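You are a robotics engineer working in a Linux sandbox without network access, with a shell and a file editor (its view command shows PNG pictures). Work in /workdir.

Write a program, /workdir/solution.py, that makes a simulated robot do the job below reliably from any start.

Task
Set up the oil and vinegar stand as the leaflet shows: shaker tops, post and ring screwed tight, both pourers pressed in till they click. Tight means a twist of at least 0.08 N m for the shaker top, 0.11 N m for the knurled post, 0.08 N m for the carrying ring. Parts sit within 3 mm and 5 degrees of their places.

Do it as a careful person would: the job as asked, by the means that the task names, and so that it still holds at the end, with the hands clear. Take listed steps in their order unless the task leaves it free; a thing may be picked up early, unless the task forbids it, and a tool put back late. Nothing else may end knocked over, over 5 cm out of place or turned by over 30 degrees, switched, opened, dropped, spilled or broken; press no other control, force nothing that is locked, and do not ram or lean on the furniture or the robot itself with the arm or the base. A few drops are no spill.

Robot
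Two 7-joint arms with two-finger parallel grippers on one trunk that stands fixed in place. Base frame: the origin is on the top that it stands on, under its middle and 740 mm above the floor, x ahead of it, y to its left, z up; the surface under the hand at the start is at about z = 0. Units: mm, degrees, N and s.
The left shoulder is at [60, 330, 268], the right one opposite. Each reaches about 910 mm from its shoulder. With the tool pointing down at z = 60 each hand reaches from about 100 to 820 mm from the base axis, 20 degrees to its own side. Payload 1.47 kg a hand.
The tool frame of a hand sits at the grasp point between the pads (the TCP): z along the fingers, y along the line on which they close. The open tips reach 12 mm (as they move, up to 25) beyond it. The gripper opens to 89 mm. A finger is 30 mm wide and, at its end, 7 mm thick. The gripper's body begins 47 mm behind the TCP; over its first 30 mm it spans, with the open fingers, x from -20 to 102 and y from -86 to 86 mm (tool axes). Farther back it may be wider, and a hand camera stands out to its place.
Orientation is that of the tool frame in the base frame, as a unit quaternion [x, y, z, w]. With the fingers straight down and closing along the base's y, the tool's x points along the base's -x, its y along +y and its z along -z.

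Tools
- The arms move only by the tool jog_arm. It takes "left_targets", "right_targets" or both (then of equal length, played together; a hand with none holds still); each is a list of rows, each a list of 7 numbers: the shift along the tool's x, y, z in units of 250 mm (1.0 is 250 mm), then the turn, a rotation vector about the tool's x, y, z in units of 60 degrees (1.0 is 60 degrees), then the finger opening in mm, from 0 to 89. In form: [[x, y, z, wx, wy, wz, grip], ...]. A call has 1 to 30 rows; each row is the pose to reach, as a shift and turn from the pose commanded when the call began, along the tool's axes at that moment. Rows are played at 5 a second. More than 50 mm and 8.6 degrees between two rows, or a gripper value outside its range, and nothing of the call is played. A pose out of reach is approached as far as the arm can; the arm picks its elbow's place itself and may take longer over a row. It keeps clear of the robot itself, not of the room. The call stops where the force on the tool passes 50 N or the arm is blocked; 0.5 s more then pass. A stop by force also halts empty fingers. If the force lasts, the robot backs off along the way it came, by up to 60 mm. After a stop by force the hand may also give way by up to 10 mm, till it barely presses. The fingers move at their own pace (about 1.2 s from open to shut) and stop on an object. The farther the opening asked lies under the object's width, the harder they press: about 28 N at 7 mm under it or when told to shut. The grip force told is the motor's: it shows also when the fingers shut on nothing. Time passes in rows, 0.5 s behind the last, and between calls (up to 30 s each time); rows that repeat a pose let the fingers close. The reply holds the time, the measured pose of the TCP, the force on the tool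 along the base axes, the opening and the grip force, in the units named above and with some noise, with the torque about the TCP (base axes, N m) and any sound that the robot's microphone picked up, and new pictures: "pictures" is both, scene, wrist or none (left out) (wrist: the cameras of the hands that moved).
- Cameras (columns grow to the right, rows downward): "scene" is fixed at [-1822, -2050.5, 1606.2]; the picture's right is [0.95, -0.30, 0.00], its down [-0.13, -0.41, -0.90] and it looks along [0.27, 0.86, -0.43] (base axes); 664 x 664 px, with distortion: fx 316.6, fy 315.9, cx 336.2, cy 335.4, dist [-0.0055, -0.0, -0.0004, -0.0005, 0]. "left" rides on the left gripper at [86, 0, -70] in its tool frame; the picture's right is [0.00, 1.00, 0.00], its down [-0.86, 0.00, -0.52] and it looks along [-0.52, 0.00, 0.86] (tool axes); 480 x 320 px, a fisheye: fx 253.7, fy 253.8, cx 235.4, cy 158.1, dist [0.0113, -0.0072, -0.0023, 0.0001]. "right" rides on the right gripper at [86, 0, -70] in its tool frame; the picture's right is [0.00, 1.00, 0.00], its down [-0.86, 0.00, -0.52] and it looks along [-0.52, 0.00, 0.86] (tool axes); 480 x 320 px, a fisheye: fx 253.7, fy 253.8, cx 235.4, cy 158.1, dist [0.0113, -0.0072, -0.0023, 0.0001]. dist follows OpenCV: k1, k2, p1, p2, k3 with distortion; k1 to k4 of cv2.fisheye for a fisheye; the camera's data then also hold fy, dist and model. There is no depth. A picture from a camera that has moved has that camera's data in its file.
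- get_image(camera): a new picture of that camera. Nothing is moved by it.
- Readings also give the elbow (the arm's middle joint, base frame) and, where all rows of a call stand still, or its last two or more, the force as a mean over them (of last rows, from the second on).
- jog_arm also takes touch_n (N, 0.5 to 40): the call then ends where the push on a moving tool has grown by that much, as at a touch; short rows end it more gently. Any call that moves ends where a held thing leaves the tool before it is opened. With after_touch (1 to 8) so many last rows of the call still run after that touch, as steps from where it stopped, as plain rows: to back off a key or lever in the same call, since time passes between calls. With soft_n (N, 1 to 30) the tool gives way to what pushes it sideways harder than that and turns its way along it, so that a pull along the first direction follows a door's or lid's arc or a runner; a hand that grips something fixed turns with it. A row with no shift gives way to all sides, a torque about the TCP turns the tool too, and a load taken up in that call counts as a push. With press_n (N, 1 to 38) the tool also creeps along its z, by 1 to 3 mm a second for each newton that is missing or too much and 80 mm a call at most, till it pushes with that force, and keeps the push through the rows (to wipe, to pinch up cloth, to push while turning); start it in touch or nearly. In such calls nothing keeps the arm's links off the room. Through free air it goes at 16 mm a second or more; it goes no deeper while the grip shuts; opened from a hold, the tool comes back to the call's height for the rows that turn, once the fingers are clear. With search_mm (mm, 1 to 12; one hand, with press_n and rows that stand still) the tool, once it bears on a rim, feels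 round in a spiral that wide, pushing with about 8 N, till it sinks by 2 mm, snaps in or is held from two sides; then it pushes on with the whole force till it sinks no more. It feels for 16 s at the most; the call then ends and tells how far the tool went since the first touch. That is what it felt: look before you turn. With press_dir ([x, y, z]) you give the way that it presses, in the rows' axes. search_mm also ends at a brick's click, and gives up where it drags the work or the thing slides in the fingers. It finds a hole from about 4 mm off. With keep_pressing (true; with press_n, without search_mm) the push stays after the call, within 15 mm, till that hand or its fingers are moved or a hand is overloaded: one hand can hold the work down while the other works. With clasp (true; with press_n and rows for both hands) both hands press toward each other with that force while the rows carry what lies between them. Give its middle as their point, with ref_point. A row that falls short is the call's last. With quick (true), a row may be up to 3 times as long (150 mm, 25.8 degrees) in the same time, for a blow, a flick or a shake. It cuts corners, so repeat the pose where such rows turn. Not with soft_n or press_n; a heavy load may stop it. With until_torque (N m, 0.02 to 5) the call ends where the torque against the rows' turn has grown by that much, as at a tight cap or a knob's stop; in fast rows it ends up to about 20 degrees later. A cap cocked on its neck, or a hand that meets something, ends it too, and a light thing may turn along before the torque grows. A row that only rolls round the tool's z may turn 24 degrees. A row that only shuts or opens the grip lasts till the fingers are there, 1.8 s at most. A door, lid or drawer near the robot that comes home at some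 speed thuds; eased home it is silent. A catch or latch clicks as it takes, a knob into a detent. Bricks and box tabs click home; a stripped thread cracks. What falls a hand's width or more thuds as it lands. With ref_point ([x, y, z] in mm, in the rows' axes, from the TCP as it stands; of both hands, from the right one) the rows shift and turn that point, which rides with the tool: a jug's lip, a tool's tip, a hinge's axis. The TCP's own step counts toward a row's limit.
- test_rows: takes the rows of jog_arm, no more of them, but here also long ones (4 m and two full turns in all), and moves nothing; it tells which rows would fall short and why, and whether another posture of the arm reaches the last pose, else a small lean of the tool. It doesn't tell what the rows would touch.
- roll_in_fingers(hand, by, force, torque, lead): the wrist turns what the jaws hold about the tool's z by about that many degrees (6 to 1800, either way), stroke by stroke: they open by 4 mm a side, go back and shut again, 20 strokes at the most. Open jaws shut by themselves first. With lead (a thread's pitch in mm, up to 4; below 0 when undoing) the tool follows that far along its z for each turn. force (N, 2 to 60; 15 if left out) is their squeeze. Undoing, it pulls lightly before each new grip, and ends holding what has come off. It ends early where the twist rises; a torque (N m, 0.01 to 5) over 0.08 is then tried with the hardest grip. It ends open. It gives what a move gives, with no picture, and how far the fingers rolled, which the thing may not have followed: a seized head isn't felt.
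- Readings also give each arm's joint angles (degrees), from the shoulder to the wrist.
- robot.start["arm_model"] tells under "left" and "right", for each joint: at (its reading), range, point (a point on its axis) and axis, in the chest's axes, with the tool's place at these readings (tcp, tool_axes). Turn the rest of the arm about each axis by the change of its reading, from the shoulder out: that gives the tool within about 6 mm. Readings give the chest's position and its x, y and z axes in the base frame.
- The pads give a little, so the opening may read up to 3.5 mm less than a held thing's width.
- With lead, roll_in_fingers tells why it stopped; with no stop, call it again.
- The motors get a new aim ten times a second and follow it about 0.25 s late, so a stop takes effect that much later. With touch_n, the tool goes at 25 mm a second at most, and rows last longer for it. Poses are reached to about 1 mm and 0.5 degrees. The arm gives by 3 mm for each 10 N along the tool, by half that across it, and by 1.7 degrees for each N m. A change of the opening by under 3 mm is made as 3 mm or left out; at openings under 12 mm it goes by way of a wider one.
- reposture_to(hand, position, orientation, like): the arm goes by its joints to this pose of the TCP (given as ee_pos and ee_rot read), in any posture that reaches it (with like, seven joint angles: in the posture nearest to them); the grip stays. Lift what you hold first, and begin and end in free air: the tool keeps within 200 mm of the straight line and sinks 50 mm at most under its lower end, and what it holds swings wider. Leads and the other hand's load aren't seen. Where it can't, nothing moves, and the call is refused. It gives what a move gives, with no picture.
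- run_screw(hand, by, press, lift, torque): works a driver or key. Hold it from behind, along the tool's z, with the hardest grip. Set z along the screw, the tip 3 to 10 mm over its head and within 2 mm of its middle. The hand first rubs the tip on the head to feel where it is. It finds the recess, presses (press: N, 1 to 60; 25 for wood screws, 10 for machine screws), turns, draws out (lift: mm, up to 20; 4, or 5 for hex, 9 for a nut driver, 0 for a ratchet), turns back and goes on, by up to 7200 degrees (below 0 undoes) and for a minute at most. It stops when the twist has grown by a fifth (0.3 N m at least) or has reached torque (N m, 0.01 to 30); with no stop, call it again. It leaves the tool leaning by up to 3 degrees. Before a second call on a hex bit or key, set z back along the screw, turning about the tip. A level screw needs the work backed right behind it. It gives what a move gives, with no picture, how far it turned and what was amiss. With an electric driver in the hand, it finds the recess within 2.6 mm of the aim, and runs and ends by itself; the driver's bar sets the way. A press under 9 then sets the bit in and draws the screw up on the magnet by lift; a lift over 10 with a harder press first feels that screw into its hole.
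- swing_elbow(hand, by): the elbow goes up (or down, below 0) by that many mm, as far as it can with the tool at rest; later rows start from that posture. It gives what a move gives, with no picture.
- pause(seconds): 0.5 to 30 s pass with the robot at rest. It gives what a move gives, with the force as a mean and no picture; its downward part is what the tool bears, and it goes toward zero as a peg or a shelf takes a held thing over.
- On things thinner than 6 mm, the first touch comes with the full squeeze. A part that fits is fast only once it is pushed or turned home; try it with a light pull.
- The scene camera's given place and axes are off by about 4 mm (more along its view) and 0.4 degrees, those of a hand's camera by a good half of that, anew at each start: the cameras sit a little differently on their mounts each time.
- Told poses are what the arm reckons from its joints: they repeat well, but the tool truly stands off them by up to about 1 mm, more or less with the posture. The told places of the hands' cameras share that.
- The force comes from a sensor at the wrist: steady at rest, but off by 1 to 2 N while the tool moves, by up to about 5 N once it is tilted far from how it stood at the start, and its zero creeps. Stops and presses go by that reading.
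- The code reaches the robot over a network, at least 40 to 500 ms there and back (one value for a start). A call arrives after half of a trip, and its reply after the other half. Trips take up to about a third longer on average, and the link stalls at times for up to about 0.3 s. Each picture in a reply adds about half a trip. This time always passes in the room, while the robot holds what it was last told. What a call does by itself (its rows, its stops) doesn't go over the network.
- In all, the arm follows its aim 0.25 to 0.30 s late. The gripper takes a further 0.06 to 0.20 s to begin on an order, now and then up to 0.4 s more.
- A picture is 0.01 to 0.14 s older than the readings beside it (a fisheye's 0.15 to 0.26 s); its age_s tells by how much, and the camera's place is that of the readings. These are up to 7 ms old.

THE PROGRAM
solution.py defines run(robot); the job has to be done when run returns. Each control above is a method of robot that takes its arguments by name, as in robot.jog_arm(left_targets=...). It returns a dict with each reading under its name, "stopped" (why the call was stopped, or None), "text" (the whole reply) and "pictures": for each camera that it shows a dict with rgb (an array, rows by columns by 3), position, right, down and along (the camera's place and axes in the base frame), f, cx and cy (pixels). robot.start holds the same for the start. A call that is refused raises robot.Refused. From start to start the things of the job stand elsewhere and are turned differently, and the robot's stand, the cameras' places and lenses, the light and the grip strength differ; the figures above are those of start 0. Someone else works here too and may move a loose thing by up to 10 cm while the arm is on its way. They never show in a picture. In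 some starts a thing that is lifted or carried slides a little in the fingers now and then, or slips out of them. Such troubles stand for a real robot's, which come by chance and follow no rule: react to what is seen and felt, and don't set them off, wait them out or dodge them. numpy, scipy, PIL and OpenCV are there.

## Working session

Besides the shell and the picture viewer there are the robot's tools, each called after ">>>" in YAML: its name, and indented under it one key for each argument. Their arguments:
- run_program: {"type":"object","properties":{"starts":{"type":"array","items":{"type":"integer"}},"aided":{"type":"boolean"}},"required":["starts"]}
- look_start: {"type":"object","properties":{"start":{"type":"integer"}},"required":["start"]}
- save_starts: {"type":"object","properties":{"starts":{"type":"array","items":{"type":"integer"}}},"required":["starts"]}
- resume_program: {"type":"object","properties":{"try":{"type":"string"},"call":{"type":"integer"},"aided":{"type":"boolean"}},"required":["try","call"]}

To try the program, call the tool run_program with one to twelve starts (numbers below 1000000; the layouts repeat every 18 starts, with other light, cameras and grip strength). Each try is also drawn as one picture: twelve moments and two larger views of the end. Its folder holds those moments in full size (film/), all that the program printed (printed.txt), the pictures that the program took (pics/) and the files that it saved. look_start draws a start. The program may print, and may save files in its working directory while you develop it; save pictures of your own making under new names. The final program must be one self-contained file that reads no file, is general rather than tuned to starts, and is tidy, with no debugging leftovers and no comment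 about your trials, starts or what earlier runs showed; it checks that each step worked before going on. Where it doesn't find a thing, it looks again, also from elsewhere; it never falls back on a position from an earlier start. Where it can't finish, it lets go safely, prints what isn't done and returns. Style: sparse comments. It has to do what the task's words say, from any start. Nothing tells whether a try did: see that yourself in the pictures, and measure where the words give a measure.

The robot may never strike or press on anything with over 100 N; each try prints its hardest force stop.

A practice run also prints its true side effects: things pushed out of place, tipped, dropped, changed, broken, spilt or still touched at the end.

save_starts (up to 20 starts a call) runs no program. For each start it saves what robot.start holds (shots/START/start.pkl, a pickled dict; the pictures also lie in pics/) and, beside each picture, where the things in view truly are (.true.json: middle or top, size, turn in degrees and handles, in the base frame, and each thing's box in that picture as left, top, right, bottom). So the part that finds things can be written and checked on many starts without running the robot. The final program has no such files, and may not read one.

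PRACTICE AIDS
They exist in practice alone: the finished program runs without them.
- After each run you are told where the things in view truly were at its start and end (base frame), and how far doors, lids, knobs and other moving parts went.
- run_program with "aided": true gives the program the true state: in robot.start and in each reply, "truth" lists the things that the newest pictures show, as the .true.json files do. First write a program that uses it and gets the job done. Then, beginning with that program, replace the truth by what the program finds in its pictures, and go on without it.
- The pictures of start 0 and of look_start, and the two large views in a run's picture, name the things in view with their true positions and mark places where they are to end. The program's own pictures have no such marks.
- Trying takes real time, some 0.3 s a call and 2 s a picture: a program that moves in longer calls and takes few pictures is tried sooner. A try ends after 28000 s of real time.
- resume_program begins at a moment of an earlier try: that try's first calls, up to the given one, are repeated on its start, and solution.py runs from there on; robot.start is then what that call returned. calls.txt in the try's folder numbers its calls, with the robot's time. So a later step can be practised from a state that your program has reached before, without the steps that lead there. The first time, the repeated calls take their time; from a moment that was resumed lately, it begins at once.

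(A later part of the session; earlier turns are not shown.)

```bash
cd /workdir && cat src/h_sight.py
```

```text
# ---------------------------------------------------------------- looking

SPOTS = np.mgrid[-60:900:40, -700:720:40, 0:1].reshape(3, -1).T
SEEN = .42


def quality(view, points, things):
    """How well the view shows the points, from 0 to 1."""
    uv, ways = view.project(points), points - view.eye
    hidden = view.sample(view.covered(things).astype(np.float32), uv.reshape(-1, len(SPOTS), 2)).reshape(uv.shape[:-1])
    return view.inside(uv, 15) * (1 - hidden) * np.clip((720 - length(ways)) / 300, .03, 1)


def around(centre, spread):
    weights = np.exp(-(length(SPOTS - centre * [1, 1, 0]) / spread) ** 2 / 2) + 1e-9
    return weights / weights.sum()


class Sight:
    """Takes pictures and keeps the poses of the cell's things up to date."""

    def __init__(self, cell):
        self.cell = cell
        self.told = {arm: inv(arm.pose) @ told_pose(cell.readings['pictures'][arm.side]) for arm in cell.arms}
        self.mounts, self.finger_views, self.last = {}, {arm: [] for arm in cell.arms}, {}
        self.evidence, self.need = [], around(np.array([350, 0, 0]), 330)
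        for arm in cell.arms:
            self.take_in(arm, cell.readings['pictures'][arm.side])

    def calibrate(self, arm, picture):
        """Finds where the camera truly sits from the outline of the open fingers."""
        views, fingers = self.finger_views[arm], Thing('fingers', FINGER_ENDS, at())
        views.append(View(picture, self.told[arm]))
        fit(fingers, views, [2, 2, 3.5, .2, .2, .2], self.told[arm])
        self.mounts[arm] = inv(fingers.pose) @ self.told[arm]

    def take_in(self, arm, picture):
        if arm not in self.mounts or arm.width > OPEN - 1 and len(self.finger_views[arm]) < 5:
            self.calibrate(arm, picture)
        blockers = [Thing('hand', hand_solids(arm.width), arm.pose), self.cell.trunk]
        for each in self.cell.arms:
            centres, radii = each.balls(each.joints[None], each.width)
            solids = [drum(r, z - r, z + r, WHITE, x, y) for (x, y, z), r in zip(centres[0], radii)]
            blockers.append(Thing('arm', solids[:12] if each is arm else solids, at()))
        self.last[arm] = View(picture, arm.pose @ self.mounts[arm], blockers)
        return self.last[arm]

    def look(self, arm):
        """Takes a picture, and gives up the loose things that it shows to be gone."""
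        arm.call('pause', seconds=.5)
        view = self.take_in(arm, arm.robot.get_image(camera=arm.side)['pictures'][arm.side])
        view.evidence = Evidence(view, self.cell.found())
        for thing in view.evidence.doubtful:
            if thing.host is None and thing.pose is not None and length(thing.middle - view.eye) < 450:
                if self.refit(thing, view, [3, 3, 0, 0, 0, 3]) < SEEN - .1:
                    self.lose(thing)
        return view

    def lose(self, thing):
        self.need = around(thing.middle, 80) + .1 * around(thing.middle, 300) + self.need / (1 + 100 * self.need.sum())
        self.evidence = []
        thing.host = thing.local = None
        return Trouble(f'the {thing.name} is not where it was')

    def refit(self, thing, view, sigma, pivot=None, wide=3):
        """Corrects the pose of the thing, with all that it carries. Returns how well it showed, NaN if out of sight."""
        whole, others = self.cell.assembly(thing)
        before = thing.pose
        best, pose = -1, before
        for scale in {1, wide}:
            whole.pose = before
            support = fit(whole, [view], np.multiply(sigma, scale), pivot, others)
            if not support < best + .1:
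                best, pose = support, whole.pose
            if not best < .62:
                break
        thing.pose = pose if best > SEEN else before
        return best

    def confirm(self, thing, pose, evidence, lean):
        """Gives the thing a pose near to this one if its edges show there, and bare table at each of its marks."""
        whole, others = self.cell.assembly(thing)
        whole.pose, turn = pose, 300 / length(whole.high - whole.low)
        views = [each.view for each in evidence[-5:]]
        good = fit(whole, views, [3, 3, 3 * lean, turn * lean, turn * lean, turn], others=others) > thing.sharpness
        good = good and sum(each.bare_share(whole) > .6 for each in self.evidence[-10:]) < len(evidence)
        for mark in apply(whole.pose, whole.shell[whole.hull[:, 8] == TABLE]):
            if good and max(np.mean(each.lookup(each.view.project(mark), TABLE) > .2) for each in self.evidence) < .25:
                self.attend(thing, whole.pose, mark[0])
                good = False
        thing.local = whole.pose if good else None
        return good

    def attend(self, thing, pose, place):
        """Keeps a pose in mind for the next picture, and draws that toward the place."""
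        thing.hunches = [pose, *thing.hunches[:2]]
        self.need += around(place, 50) * self.need.sum() / 4

    def detect(self, thing, source, lean):
        """Sets the thing's pose if two pictures agree on it. A place that only one shows is marked for another look."""
        whole, ground = self.cell.assembly(thing)[0], self.cell.ground(thing)
        rests = thing.rests if thing.handled or len(self.evidence) > 12 else thing.rests[:1]

        def possible(points):
            sunk = np.mean((ground.depth(points) > 2) & (points[..., 2] > 0), -1)
            return self.cell.on_table(points, front=thing.front).all(-1) & (sunk < .3) & (points[..., 2].min(-1) < 45)

        hunches, thing.hunches = thing.hunches, []
        for pose in [*candidates(whole, source, self.evidence[-10:], rests, possible, ground if lean else None), *hunches]:
            scores = np.array([each.likeness(whole, pose[None])[0] for each in self.evidence])
            if (scores > .35).sum() > 1:
                if self.confirm(thing, pose, [each for each, score in zip(self.evidence, scores) if score > .25], lean):
                    return True
            elif scores.max() > .45:
                self.attend(thing, pose, pose[:3, 3])
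        return False

    def recall(self, part):
        """Tries the part on its seat, where its material may not stand out."""
        if part.base.host is None and isinstance(part.base, Part) or part.base.pose is None:
            return False
        seat = part.base.pose @ part.seat @ at(z=part.travel / 2)
        near = [each for each in self.evidence if length(each.view.eye - seat[:3, 3]) < 450
                and each.view.inside(each.view.project(seat[:3, 3]), 20)]
        return len(near) > 1 and any(self.confirm(part, seat @ rot_z(spin), near, True) for spin in part.guises)

    def best_view(self):
        """The arm and joint angles that show the most of what is needed for the least travel."""
        cell, need, n, options = self.cell, self.need, 400, []
        loaded = [arm for arm in cell.arms if arm.load]
        for arm in loaded or cell.arms:
            if cell.table is None:
                places = RNG.uniform([270, -130, 350], [400, 130, 420], (n, 3))
            else:
                places = SPOTS[RNG.choice(len(need), n, p=need / need.sum())] + RNG.normal([0, 0, 290], [130, 130, 60], (n, 3))
            turns = at(*-arm.pose[:3, 3]) @ arm.pose if loaded else pointing_down(0, RNG.uniform(-25, 10, n))
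            poses = frame(places) @ rot_z(RNG.uniform(0, 360, n)) @ turns
            q, ok = arm.solve(poses)
            ok[ok] = cell.gaps(arm, q[ok], OPEN, arm.load_balls(), cell.other(arm).parked) > 30
            ok &= ~arm.shuns(q)
            q, poses, view = q[ok], poses[ok] @ self.mounts[arm], copy(self.last[arm])
            if not len(q):
                continue
            seen = quality(view, apply(view.pose @ inv(poses), SPOTS), view.blockers[:1])
            effort = 200 + np.abs(q - arm.joints).max(1) + np.abs(cell.other(arm).joints - cell.other(arm).parked).max()
            for i in np.argsort(-seen @ need / effort)[:12]:
                view.pose = poses[i]
                options.append((seen[i] * (quality(view, SPOTS, [cell.trunk, *cell.found()]) > 0) @ need / effort[i], arm, q[i]))
        if not options:
            raise Trouble('no place to look from')
        return max(options, key=lambda option: option[0])[1:]

    def study(self, view):
        cell = self.cell
        self.evidence.append(view.evidence)
        self.need *= 1 - .7 * quality(view, SPOTS, [*view.blockers, *cell.found()])
        awaited = set()
        for thing in cell.things:
            # A part is not looked for while a larger one of its material is missing, whose foot might pass for it.
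            if thing.local is not None or len(self.evidence) < 2 or awaited & set(thing.skin_kinds):
                continue
            leans = (False, True)[:1 + (isinstance(thing, Part) and len(self.evidence) > (3 if thing.handled else 15))]
            tasks = [(source, lean) for lean in leans for source in self.evidence[::-1] if (thing, lean) not in source.searched]
            for source, lean in tasks:
                source.searched.add((thing, lean))
            if thing.handled and self.recall(thing) or any(self.detect(thing, *task) for task in tasks):
                for each in self.evidence:
                    each.explain(thing)
            if cell.table is None:
                if thing.local is None:
                    return
                cell.set_table(thing.pose)
            if thing.local is None and isinstance(thing, Part):
                awaited |= set(thing.skin_kinds)

    def search(self):
        """Looks from place to place till all things are found."""
        cell = self.cell
        for _ in range(20):
            missing = [thing for thing in cell.things if thing.local is None]
            cell.floor = max([0] + [min(cell.assembly(thing)[0].high[2], 265) for thing in missing])
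            if not missing:
                return
            self.need *= np.where(cell.on_table(SPOTS, 30), 1, .3)
            arm, joints = self.best_view()
            if arm.load is None and arm.grip < OPEN:
                arm.set_grip(OPEN)
            cell.take_turn(arm, joints)
            self.study(self.look(arm))
        self.need += around(np.array([350, 0, 0]), 330) * self.need.sum()
        raise Trouble('not found: ' + ', '.join(thing.name for thing in missing))
```

```bash
cd /workdir && cat src/j_job.py; cat dev/aid.py
```

```text
# ---------------------------------------------------------------- the job

TIGHT = .2


class Job:
    def __init__(self, robot):
        self.cell = Cell(robot)
        self.sight = Sight(self.cell)
        plinth = self.plinth = Thing('plinth', PLINTH)
        shakers = [Shaker('salt shaker', plinth, at(*SQUARE_SEATS[0], 20)),
                   Shaker('pepper shaker', plinth, at(*SQUARE_SEATS[1], 20), BLACK)]
        bottles = [Bottle('oil bottle', plinth, at(*ROUND_SEATS[0], 20), GREEN),
                   Bottle('vinegar bottle', plinth, at(*ROUND_SEATS[1], 20), RED)]
        post = Post('knurled post', plinth, at(*STUD, 20))
        self.parts = [*shakers, *(Top('shaker top', shaker, at(z=48)) for shaker in shakers),
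                      post, Ring('carrying ring', post, at(z=130)),
                      *bottles, *(Pourer('pourer', bottle, at(z=100)) for bottle in bottles)]
        self.cell.things = [plinth, Leaflet('leaflet', Leaflet.solids), Thing('block', BLOCK),
                            *sorted(self.parts, key=lambda part: -np.prod(part.high - part.low))]
        self.stops = None

    def seats(self, part):
        pose = part.base.pose @ part.seat @ at(z=part.travel)
        pose[:3, :3] = self.plinth.pose[:3, :3]
        return pose @ rot_z(part.spins)

    def is_seated(self, part):
        off = inv(self.seats(part)[0]) @ part.pose
        return length(off[:2, 3]) < 2.8 and -part.travel - 6 < off[2, 3] < 2.8 and angle_between(off[:3, 2], UP) < 4

    def check_stand(self, view):
        plinth = self.plinth
        if plinth.pose is None:
            raise Trouble('the stand was moved')
        plinth.pose = at(z=-plinth.pose[2, 3]) @ plinth.pose
        if self.sight.refit(plinth, view, [3, 3, .3, 0, 0, 2]) < SEEN:
            raise self.sight.lose(plinth)

    def pick(self, part, plan):
        cell, sight, arm, hold = self.cell, self.sight, plan.arm, plan.hold
        held, before = inv(part.pose) @ plan.pose, part.middle
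        arm.set_grip(plan.opening)
        cell.take_turn(arm, plan.joints)
        view = sight.look(arm)
        if len(cell.found()) < len(cell.things):
            return
        for thing in cell.things:
            if thing is not part and thing.host is None and thing.distance(before) < 80:
                sight.refit(thing, view, [2, 2, 0, 0, 0, 2])
        spin = 0 if part.pose[2, 2] > .9 and not isinstance(part, Shaker) else 6
        if not sight.refit(part, view, [4, 4, 0, 0, 0, spin]) > SEEN:
            raise sight.lose(part)
        pose = part.pose @ held
        if length(part.middle - before) > 12 or np.isinf(cell.rate(arm, pose[None], pose[None] @ at(z=-HOVER), plan.opening)[1][0]):
            return
        part.handled = True
        arm.straight(pose @ at(z=-HOVER + 15))
        if arm.straight(pose, step=5, touch_n=7)['stopped']:
            raise sight.lose(part)
        arm.set_grip(0)
        if abs(arm.width - hold.width) > 3.5:
            raise sight.lose(part)
        arm.load, arm.hold, arm.held_width = part, hold, arm.width
        part.host, part.local, part.turned = arm, inv(held), 0
        arm.follow(at(z=np.array([.5, 1, 2, 3, 5, 10, RISE])) @ arm.aim)

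    def bring_over(self, arm, seats):
        """Brings the part in the hand over one of the seats. Returns that seat's number and a picture from there."""
        part = arm.load
        plan = self.cell.plan_place(arm, part, seats, inv(part.local), arm.hold)
        if np.isinf(plan.cost):
            self.stops = np.vstack([spot @ rot_z(part.spins) for spot in self.cell.free_spots(part, part.middle)])
            raise Trouble(f'the {part.name} cannot be put down with this grasp')
        chosen = length((seats - plan.pose @ part.local).reshape(-1, 16)).argmin()
        self.cell.take_turn(arm, plan.joints)
        view = self.sight.look(arm)
        self.sight.refit(part, view, [1.5, .3, 1.5, .5, 3, 1], arm.pose @ at(z=tip_reach(arm.width) - arm.hold.depth))
        return chosen, view

    def lower(self, arm, seat, entry):
        """Lowers the part till it touches, slowly from the height entry above the seat on."""
        target = seat @ inv(arm.load.local)
        arm.straight(at(z=entry + 16) @ target)
        if arm.straight(at(z=entry + 5) @ target, step=4, touch_n=7)['stopped']:
            return
        lag = (arm.aim - arm.pose)[:3, 3] * [1, 1, 0]
        if not arm.straight(at(*lag - 8 * UP) @ target, step=1.5, touch_n=5)['stopped']:
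            raise Trouble(f'the {arm.load.name} met no seat')

    def let_go(self, arm, host, pose):
        part, arm.load = arm.load, None
        part.host = host
        part.pose = pose
        arm.set_grip(arm.held_width + 10)
        arm.straight(arm.aim @ at(z=-HOVER))

    def put(self, arm):
        part, base = arm.load, arm.load.base
        chosen, view = self.bring_over(arm, self.seats(part))
        self.check_stand(view)
        if base is not self.plinth and not self.sight.refit(base, view, [.7, .7, 0, 0, 0, 1.5], wide=1) > SEEN:
            raise Trouble(f'the {base.name} is not seen in its place')
        seat = self.seats(part)[chosen]
        self.lower(arm, seat, part.overlap)
        for search in ({}, {'search_mm': 4}):
            if (part.pose - seat)[2, 3] > 2.3:
                arm.jog(arm.aim[None], hold=4, press_n=9, press_dir=(-arm.aim[2, :3]).tolist(), **search)
        if (part.pose - seat)[2, 3] > 2.3:
            raise Trouble(f'the {part.name} does not go in')
        self.let_go(arm, base, seat)
        self.check_seated(arm, part)

    def check_seated(self, arm, part):
        view, meant = self.sight.look(arm), part.local
        self.check_stand(view)
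        if self.sight.refit(part, view, [.7, .7, 2, 1, 1, 2], part.pose, wide=1) < SEEN or not self.is_seated(part):
            raise self.sight.lose(part)
        part.local = meant

    def reach_down(self, part, opening):
        """Brings a hand just above the seated part. Returns the arm, the grip pose, its roll and all the free rolls."""
        hold, ring = part.finish, isinstance(part, Ring)
        from_above = hold.spot @ pointing_down(0) @ at(z=hold.depth - tip_reach(hold.width))
        arm, rolls, joints = self.cell.plan_strokes(part.pose @ from_above, opening)
        first = np.argmax(rolls % 180 == 0) if ring else 0 if part.turns else len(rolls) // 2
        arm.set_grip(opening)
        self.cell.take_turn(arm, joints[first])
        view, place = self.sight.look(arm), part.local[:3, 3]
        self.check_stand(view)
        if self.sight.refit(part, view, [1.2, 1.2, 0, 0, 0, 3 * ring], wide=1) < SEEN:
            raise self.sight.lose(part)
        grip = part.pose @ from_above
        part.local[:3, 3] = place
        arm.straight(grip @ rot_z(rolls[first]) @ at(z=-45))
        if arm.straight(grip @ rot_z(rolls[first]), step=5, touch_n=7)['stopped']:
            raise Trouble(f'the hand met something at the {part.name}')
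        return arm, grip, rolls[first], rolls

    def press(self, part):
        """Presses on the collar with the finger tips, astride the spout, till it clicks."""
        arm = self.reach_down(part, part.finish.width)[0]
        start, zero, arm.heard = arm.aim, arm.read('wrist_force'), ''
        for depth in np.arange(4, 40, 1.5):
            arm.straight(start @ at(z=depth))
            force = arm.read('wrist_force') - zero
            if 'snap' in arm.heard or force[2] > 41:
                break
            start = at(*.15 * force[:2]) @ start
        arm.straight(start @ at(z=-HOVER), step=10)
        if 'snap' not in arm.heard:
            raise Trouble('the pourer does not click')
        part.local = part.local @ at(z=-part.travel)
        self.check_seated(arm, part)

    def screw(self, part):
        ring, width, total = isinstance(part, Ring), part.finish.width, 360 * part.turns
        opening = 56 if ring else width + 12
        arm, grip, roll, rolls = self.reach_down(part, opening)
        if ring and not part.turned:
            roll = self.square_up(arm, part, roll, rolls)
        while True:
            zero, idle = arm.read('wrist_force'), arm.read('wrist_torque')[2]
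            arm.set_grip(0)
            if abs(arm.width - width) > 3.5:
                raise self.sight.lose(part)
            grip = at(*.1 * (arm.read('wrist_force') - zero)[:2]) @ grip
            span = rolls[-1] - roll
            fast = np.clip(total - 60 - part.turned, 0, span)
            angles = np.r_[np.linspace(0, fast, int(fast / 22) + 2), np.linspace(fast, span, int((span - fast) / 4) + 2)]
            angles = np.unique(angles)[1:]
            sunk = (np.minimum(part.turned + angles, total) - min(part.turned, total)) * part.travel / total
            reply = arm.follow(grip @ rot_z(roll + angles) @ at(z=sunk), until_torque=TIGHT)
            tight = reply['stopped'] or arm.read('wrist_torque')[2] - idle > .8 * TIGHT
            done = (turn_of(inv(grip @ rot_z(roll)) @ arm.pose)[2] + 10) % 360 - 10
            sunk = np.interp(done, angles, sunk)
            part.turned += done
            part.local = part.local @ rot_z(-done) @ at(z=-sunk)
            grip = grip @ at(z=sunk)
            arm.set_grip(opening)
            if tight or part.turned > total + 400:
                break
            end, roll = roll + done, (rolls[0] + (roll + done - rolls[0]) % 180 if ring else rolls[0])
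            arm.follow(grip @ rot_z(np.linspace(end, roll, int((end - roll) / 22) + 2)[1:]))
        arm.straight(arm.aim @ at(z=-HOVER))
        if not tight or part.turned < total - 100:
            raise Trouble(f'the {part.name} is not tight')
        self.check_seated(arm, part)

    def square_up(self, arm, ring, roll, rolls):
        """The ring ends as it stood when the thread took it, so it is eased up and set in line with the stand."""
        skew = (turn_of(inv(self.plinth.pose) @ ring.pose)[2] + 90) % 180 - 92
        turn = min((a for a in (skew, skew - 180, skew + 180) if rolls[0] <= roll + a < rolls[-1]), key=abs, default=0)
        arm.set_grip(0)
        arm.straight(arm.aim @ at(z=-2.5), step=.35)
        arm.straight(arm.aim @ rot_z(turn))
        arm.straight(arm.aim @ at(z=2.9), step=1)
        ring.local = ring.local @ rot_z(-turn)
        return roll + turn

    def advance(self, part):
        """Does the next thing that the part needs, and tells whether it is done."""
        cell = self.cell
        self.sight.search()
        if isinstance(part.host, Arm):
            arm = part.host
            if self.stops is None:
                self.put(arm)
                return part.finish is None
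            stop = self.stops[self.bring_over(arm, self.stops)[0]]
            self.lower(arm, stop, 0)
            self.let_go(arm, None, stop)
        elif part.host is None and self.is_seated(part):
            part.ride_on(part.base)
            part.local[:3] = (part.seat @ at(z=part.travel * (not part.turned)) @ rot_z(turn_of(part.local)[2]))[:3]
            return part.finish is None
        elif part.host is None:
            seats = self.seats(part)
            plan, self.stops = cell.plan_pick(part, seats, part.holds[:1]), None
            if not plan:
                plan, self.stops = cell.plan_detour(part, seats)
            if not plan:
                self.sight.lose(part)
                raise Trouble(f'no way to take hold of the {part.name}')
            self.pick(part, plan)
        else:
            self.screw(part) if part.turns else self.press(part)
            return True
        return False

    def back_off(self, arm):
        arm.call('pause', seconds=1)
        if arm.lost_load():
            self.sight.lose(arm.load)
            arm.load = None
        if arm.load is None and arm.read('finger_force') > 5:
            arm.set_grip(arm.width + 12)
        if self.cell.gaps(arm, arm.joints[None], arm.width, arm.load_balls())[0] < 15 or arm.pose[2, 3] < 150:
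            arm.straight(at(z=RISE) @ arm.aim if arm.load else arm.aim @ at(z=-40))

    def fold_arms(self):
        for arm in self.cell.arms:
            arm.straight(at(z=max(0, 340 - arm.aim[2, 3])) @ arm.aim, step=40)
        self.cell.floor = 265
        for arm in self.cell.arms:
            self.cell.travel(arm, FOLDED)
            self.sight.study(self.sight.look(arm))

    def attempt(self, action, *arguments):
        try:
            return action(*arguments)
        except Trouble as trouble:
            print(trouble)
            self.cell.doubt += 2
            for arm in self.cell.arms if action != self.back_off else ():
                self.attempt(self.back_off, arm)

    def run(self):
        self.attempt(self.fold_arms)
        for part in self.parts:
            self.cell.doubt = 0
            if not any(self.attempt(self.advance, part) for _ in range(16)):
                print('giving up at', part.name)
                break
        for arm in self.cell.arms:
            self.attempt(self.cell.travel, arm, arm.parked)


def run(robot):
    Job(robot).run()


# ======== dev aid
import pickle, time, traceback
np.set_printoptions(precision=1, suppress=True, linewidth=250)
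import builtins
LOG = open('log.txt', 'w')
def print(*a, **k):
    builtins.print(*a, file=LOG, flush=True)
    if not str(a[0]).startswith((' ', 'VIEW', 'screwed')): builtins.print(NV[0], *[str(x)[-700:] for x in a])
FITS = []; TRUTH = []; NV = [0]; T0 = time.process_time()
_call = Arm.call
def call(self, tool, **o):
    try: r = _call(self, tool, **o)
    except Trouble: print('  REFUSED', tool, np.round(self.joints), np.round(o.get('like', [])), np.round(o.get('position', []))); raise
    extra = {k: v for k, v in r.items() if not k.startswith(('left_', 'right_', 'chest', 'stopped', 'left joints', 'right joints')) and k not in ('text', 'pictures', 'truth', 'clock')}
    if tool != 'pause':
        rows = o.get(self.side + '_targets', [])
        print(f"  {r['clock']:.0f} {self.side[0]} {tool[:3]}{len(rows) or ''}", {k: v for k, v in o.items() if k in ('touch_n', 'until_torque', 'search_mm')} or '', self.pose[:3, 3], 'q', np.round(self.joints).astype(int), 'w', self.width, 'F', self.read('wrist_force'), 'Tz %.2f' % self.read('wrist_torque')[2], (r['stopped'] or '').replace('stopped in ', '')[:75], extra or '')
    return r
Arm.call = call
_take = Sight.take_in
def take_in(self, arm, p):
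    v = _take(self, arm, p); v.truth = list(TRUTH); v.n = NV[0]
    import sys
    if sys._getframe(1).f_code.co_name != 'look': return v
    NV[0] += 1; v.n = NV[0]; why = sys._getframe(2).f_code.co_name
    print('VIEW', v.n, why, arm.side, 'cpu %.0f' % (time.process_time() - T0))
    pickle.dump(dict(picture={**p, 'rgb': cv2.imencode('.png', p['rgb'])[1]}, pose=v.pose, tcp=arm.pose, side=arm.side, why=why, truth=v.truth, width=arm.width,
                     blockers=[(b.name, b.solids, b.pose) for b in v.blockers], things=[(t.name, t.pose, getattr(t.host, 'name', getattr(t.host, 'side', None))) for t in self.cell.things]), open(f'v{v.n:03d}.pkl', 'wb'))
    return v
Sight.take_in = take_in
def vs_truth(thing, truth):
    ts = [t for t in truth if thing.name in t['name']]
    if not ts: return ''
    t = min(ts, key=lambda t: length(t['centre'] - thing.middle)); return f"truth {t['centre']} {t['yaw']} {t['tilt']} err {thing.middle - t['centre'] if thing.name != 'leaflet' else (thing.pose - true_pose(t))[:3, 3]}"
_detect = Sight.confirm
def detect(self, thing, pose, evidence, lean):
    QUIET[0] = True; r = _detect(self, thing, pose, evidence, lean); QUIET[0] = False
    if r and thing.handled: print('refound', thing.name, lean, len(self.evidence), thing.middle, np.round(angle_between(thing.pose[:3, 2], UP)), vs_truth(thing, [t for e in self.evidence[::-1] for t in e.view.truth]))
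    if r:
        msg = vs_truth(thing, [t for e in self.evidence[::-1] for t in e.view.truth]); print('  found', thing.name, thing.middle, msg)
        ts = [length(t['centre'] - thing.middle) for e in self.evidence for t in e.view.truth if thing.name in t['name']]
        if ts and min(ts) > (40 if thing.name == 'leaflet' else 8) and thing.name != 'plinth': print('BAD FIND', thing.name, thing.middle, msg)
    return r
Sight.confirm = detect
_lose = Sight.lose
def lose(self, thing):
    import sys
    print('lose', thing.name, 'in', sys._getframe(1).f_code.co_name, thing.middle, vs_truth(thing, TRUTH)); return _lose(self, thing)
Sight.lose = lose
_screw = Job.screw
def screw(self, part):
    try: _screw(self, part)
    finally: print('screwed', part.name, part.turned)
Job.screw = screw
_fit = fit
def fit(thing, views, sigma, pivot=None, others=()):
    if thing.name != 'fingers' and not QUIET[0]:
        FITS.append(dict(view=views[-1].n, name=thing.name, solids=thing.solids, before=thing.pose, sigma=sigma, pivot=pivot, others=[(o.name, o.pose) for o in others], held=isinstance(thing.host, Arm))); pickle.dump(FITS, open('fits.pkl', 'wb'))
    before = thing.pose; u = _fit(thing, views, sigma, pivot, others); d = thing.pose @ inv(before)
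    if thing.name == 'fingers': print('    cal', round(u, 2), thing.pose[:3, 3]); return u
    if not QUIET[0]:
        msg = vs_truth(thing, views[-1].truth)
        print('    fit', thing.name, round(u, 2), 'moved', thing.pose[:3, 3] - before[:3, 3], turn_of(d), msg)
    return u
QUIET = [False]
_run = run
def run(robot):
    _get = robot.get_image
    def get_image(**k):
        r = _get(**k); TRUTH[:] = r.get('truth') or []; return r
    robot.get_image = get_image
    try: _run(robot)
    except Exception: print(traceback.format_exc())
    print('cpu', time.process_time() - T0)
def true_pose(t):
    c, name = np.array(t['centre'], float), t['name']
    if 'leaflet' in name: return at(c[0], c[1], 0) @ rot_z(t['yaw']) @ Leaflet.rests[0]
    if t['tilt'] < 3 or not any(k in name for k in ('ring', 'pourer', 'bottle', 'shaker', 'post')):
        return at(c[0], c[1], t['foot_top_z'][0]) @ rot_z(t['yaw'])
    if 'ring' in name: return at(*c) @ rot_z(t['yaw'] - 90) @ rot_y(t['tilt']) @ rot_z(90) @ at(z=-28.3)
    return at(*c) @ rot_z(t['yaw'] + 180) @ rot_y(t['tilt']) @ at(z=-t['size'][2] / 2)
```

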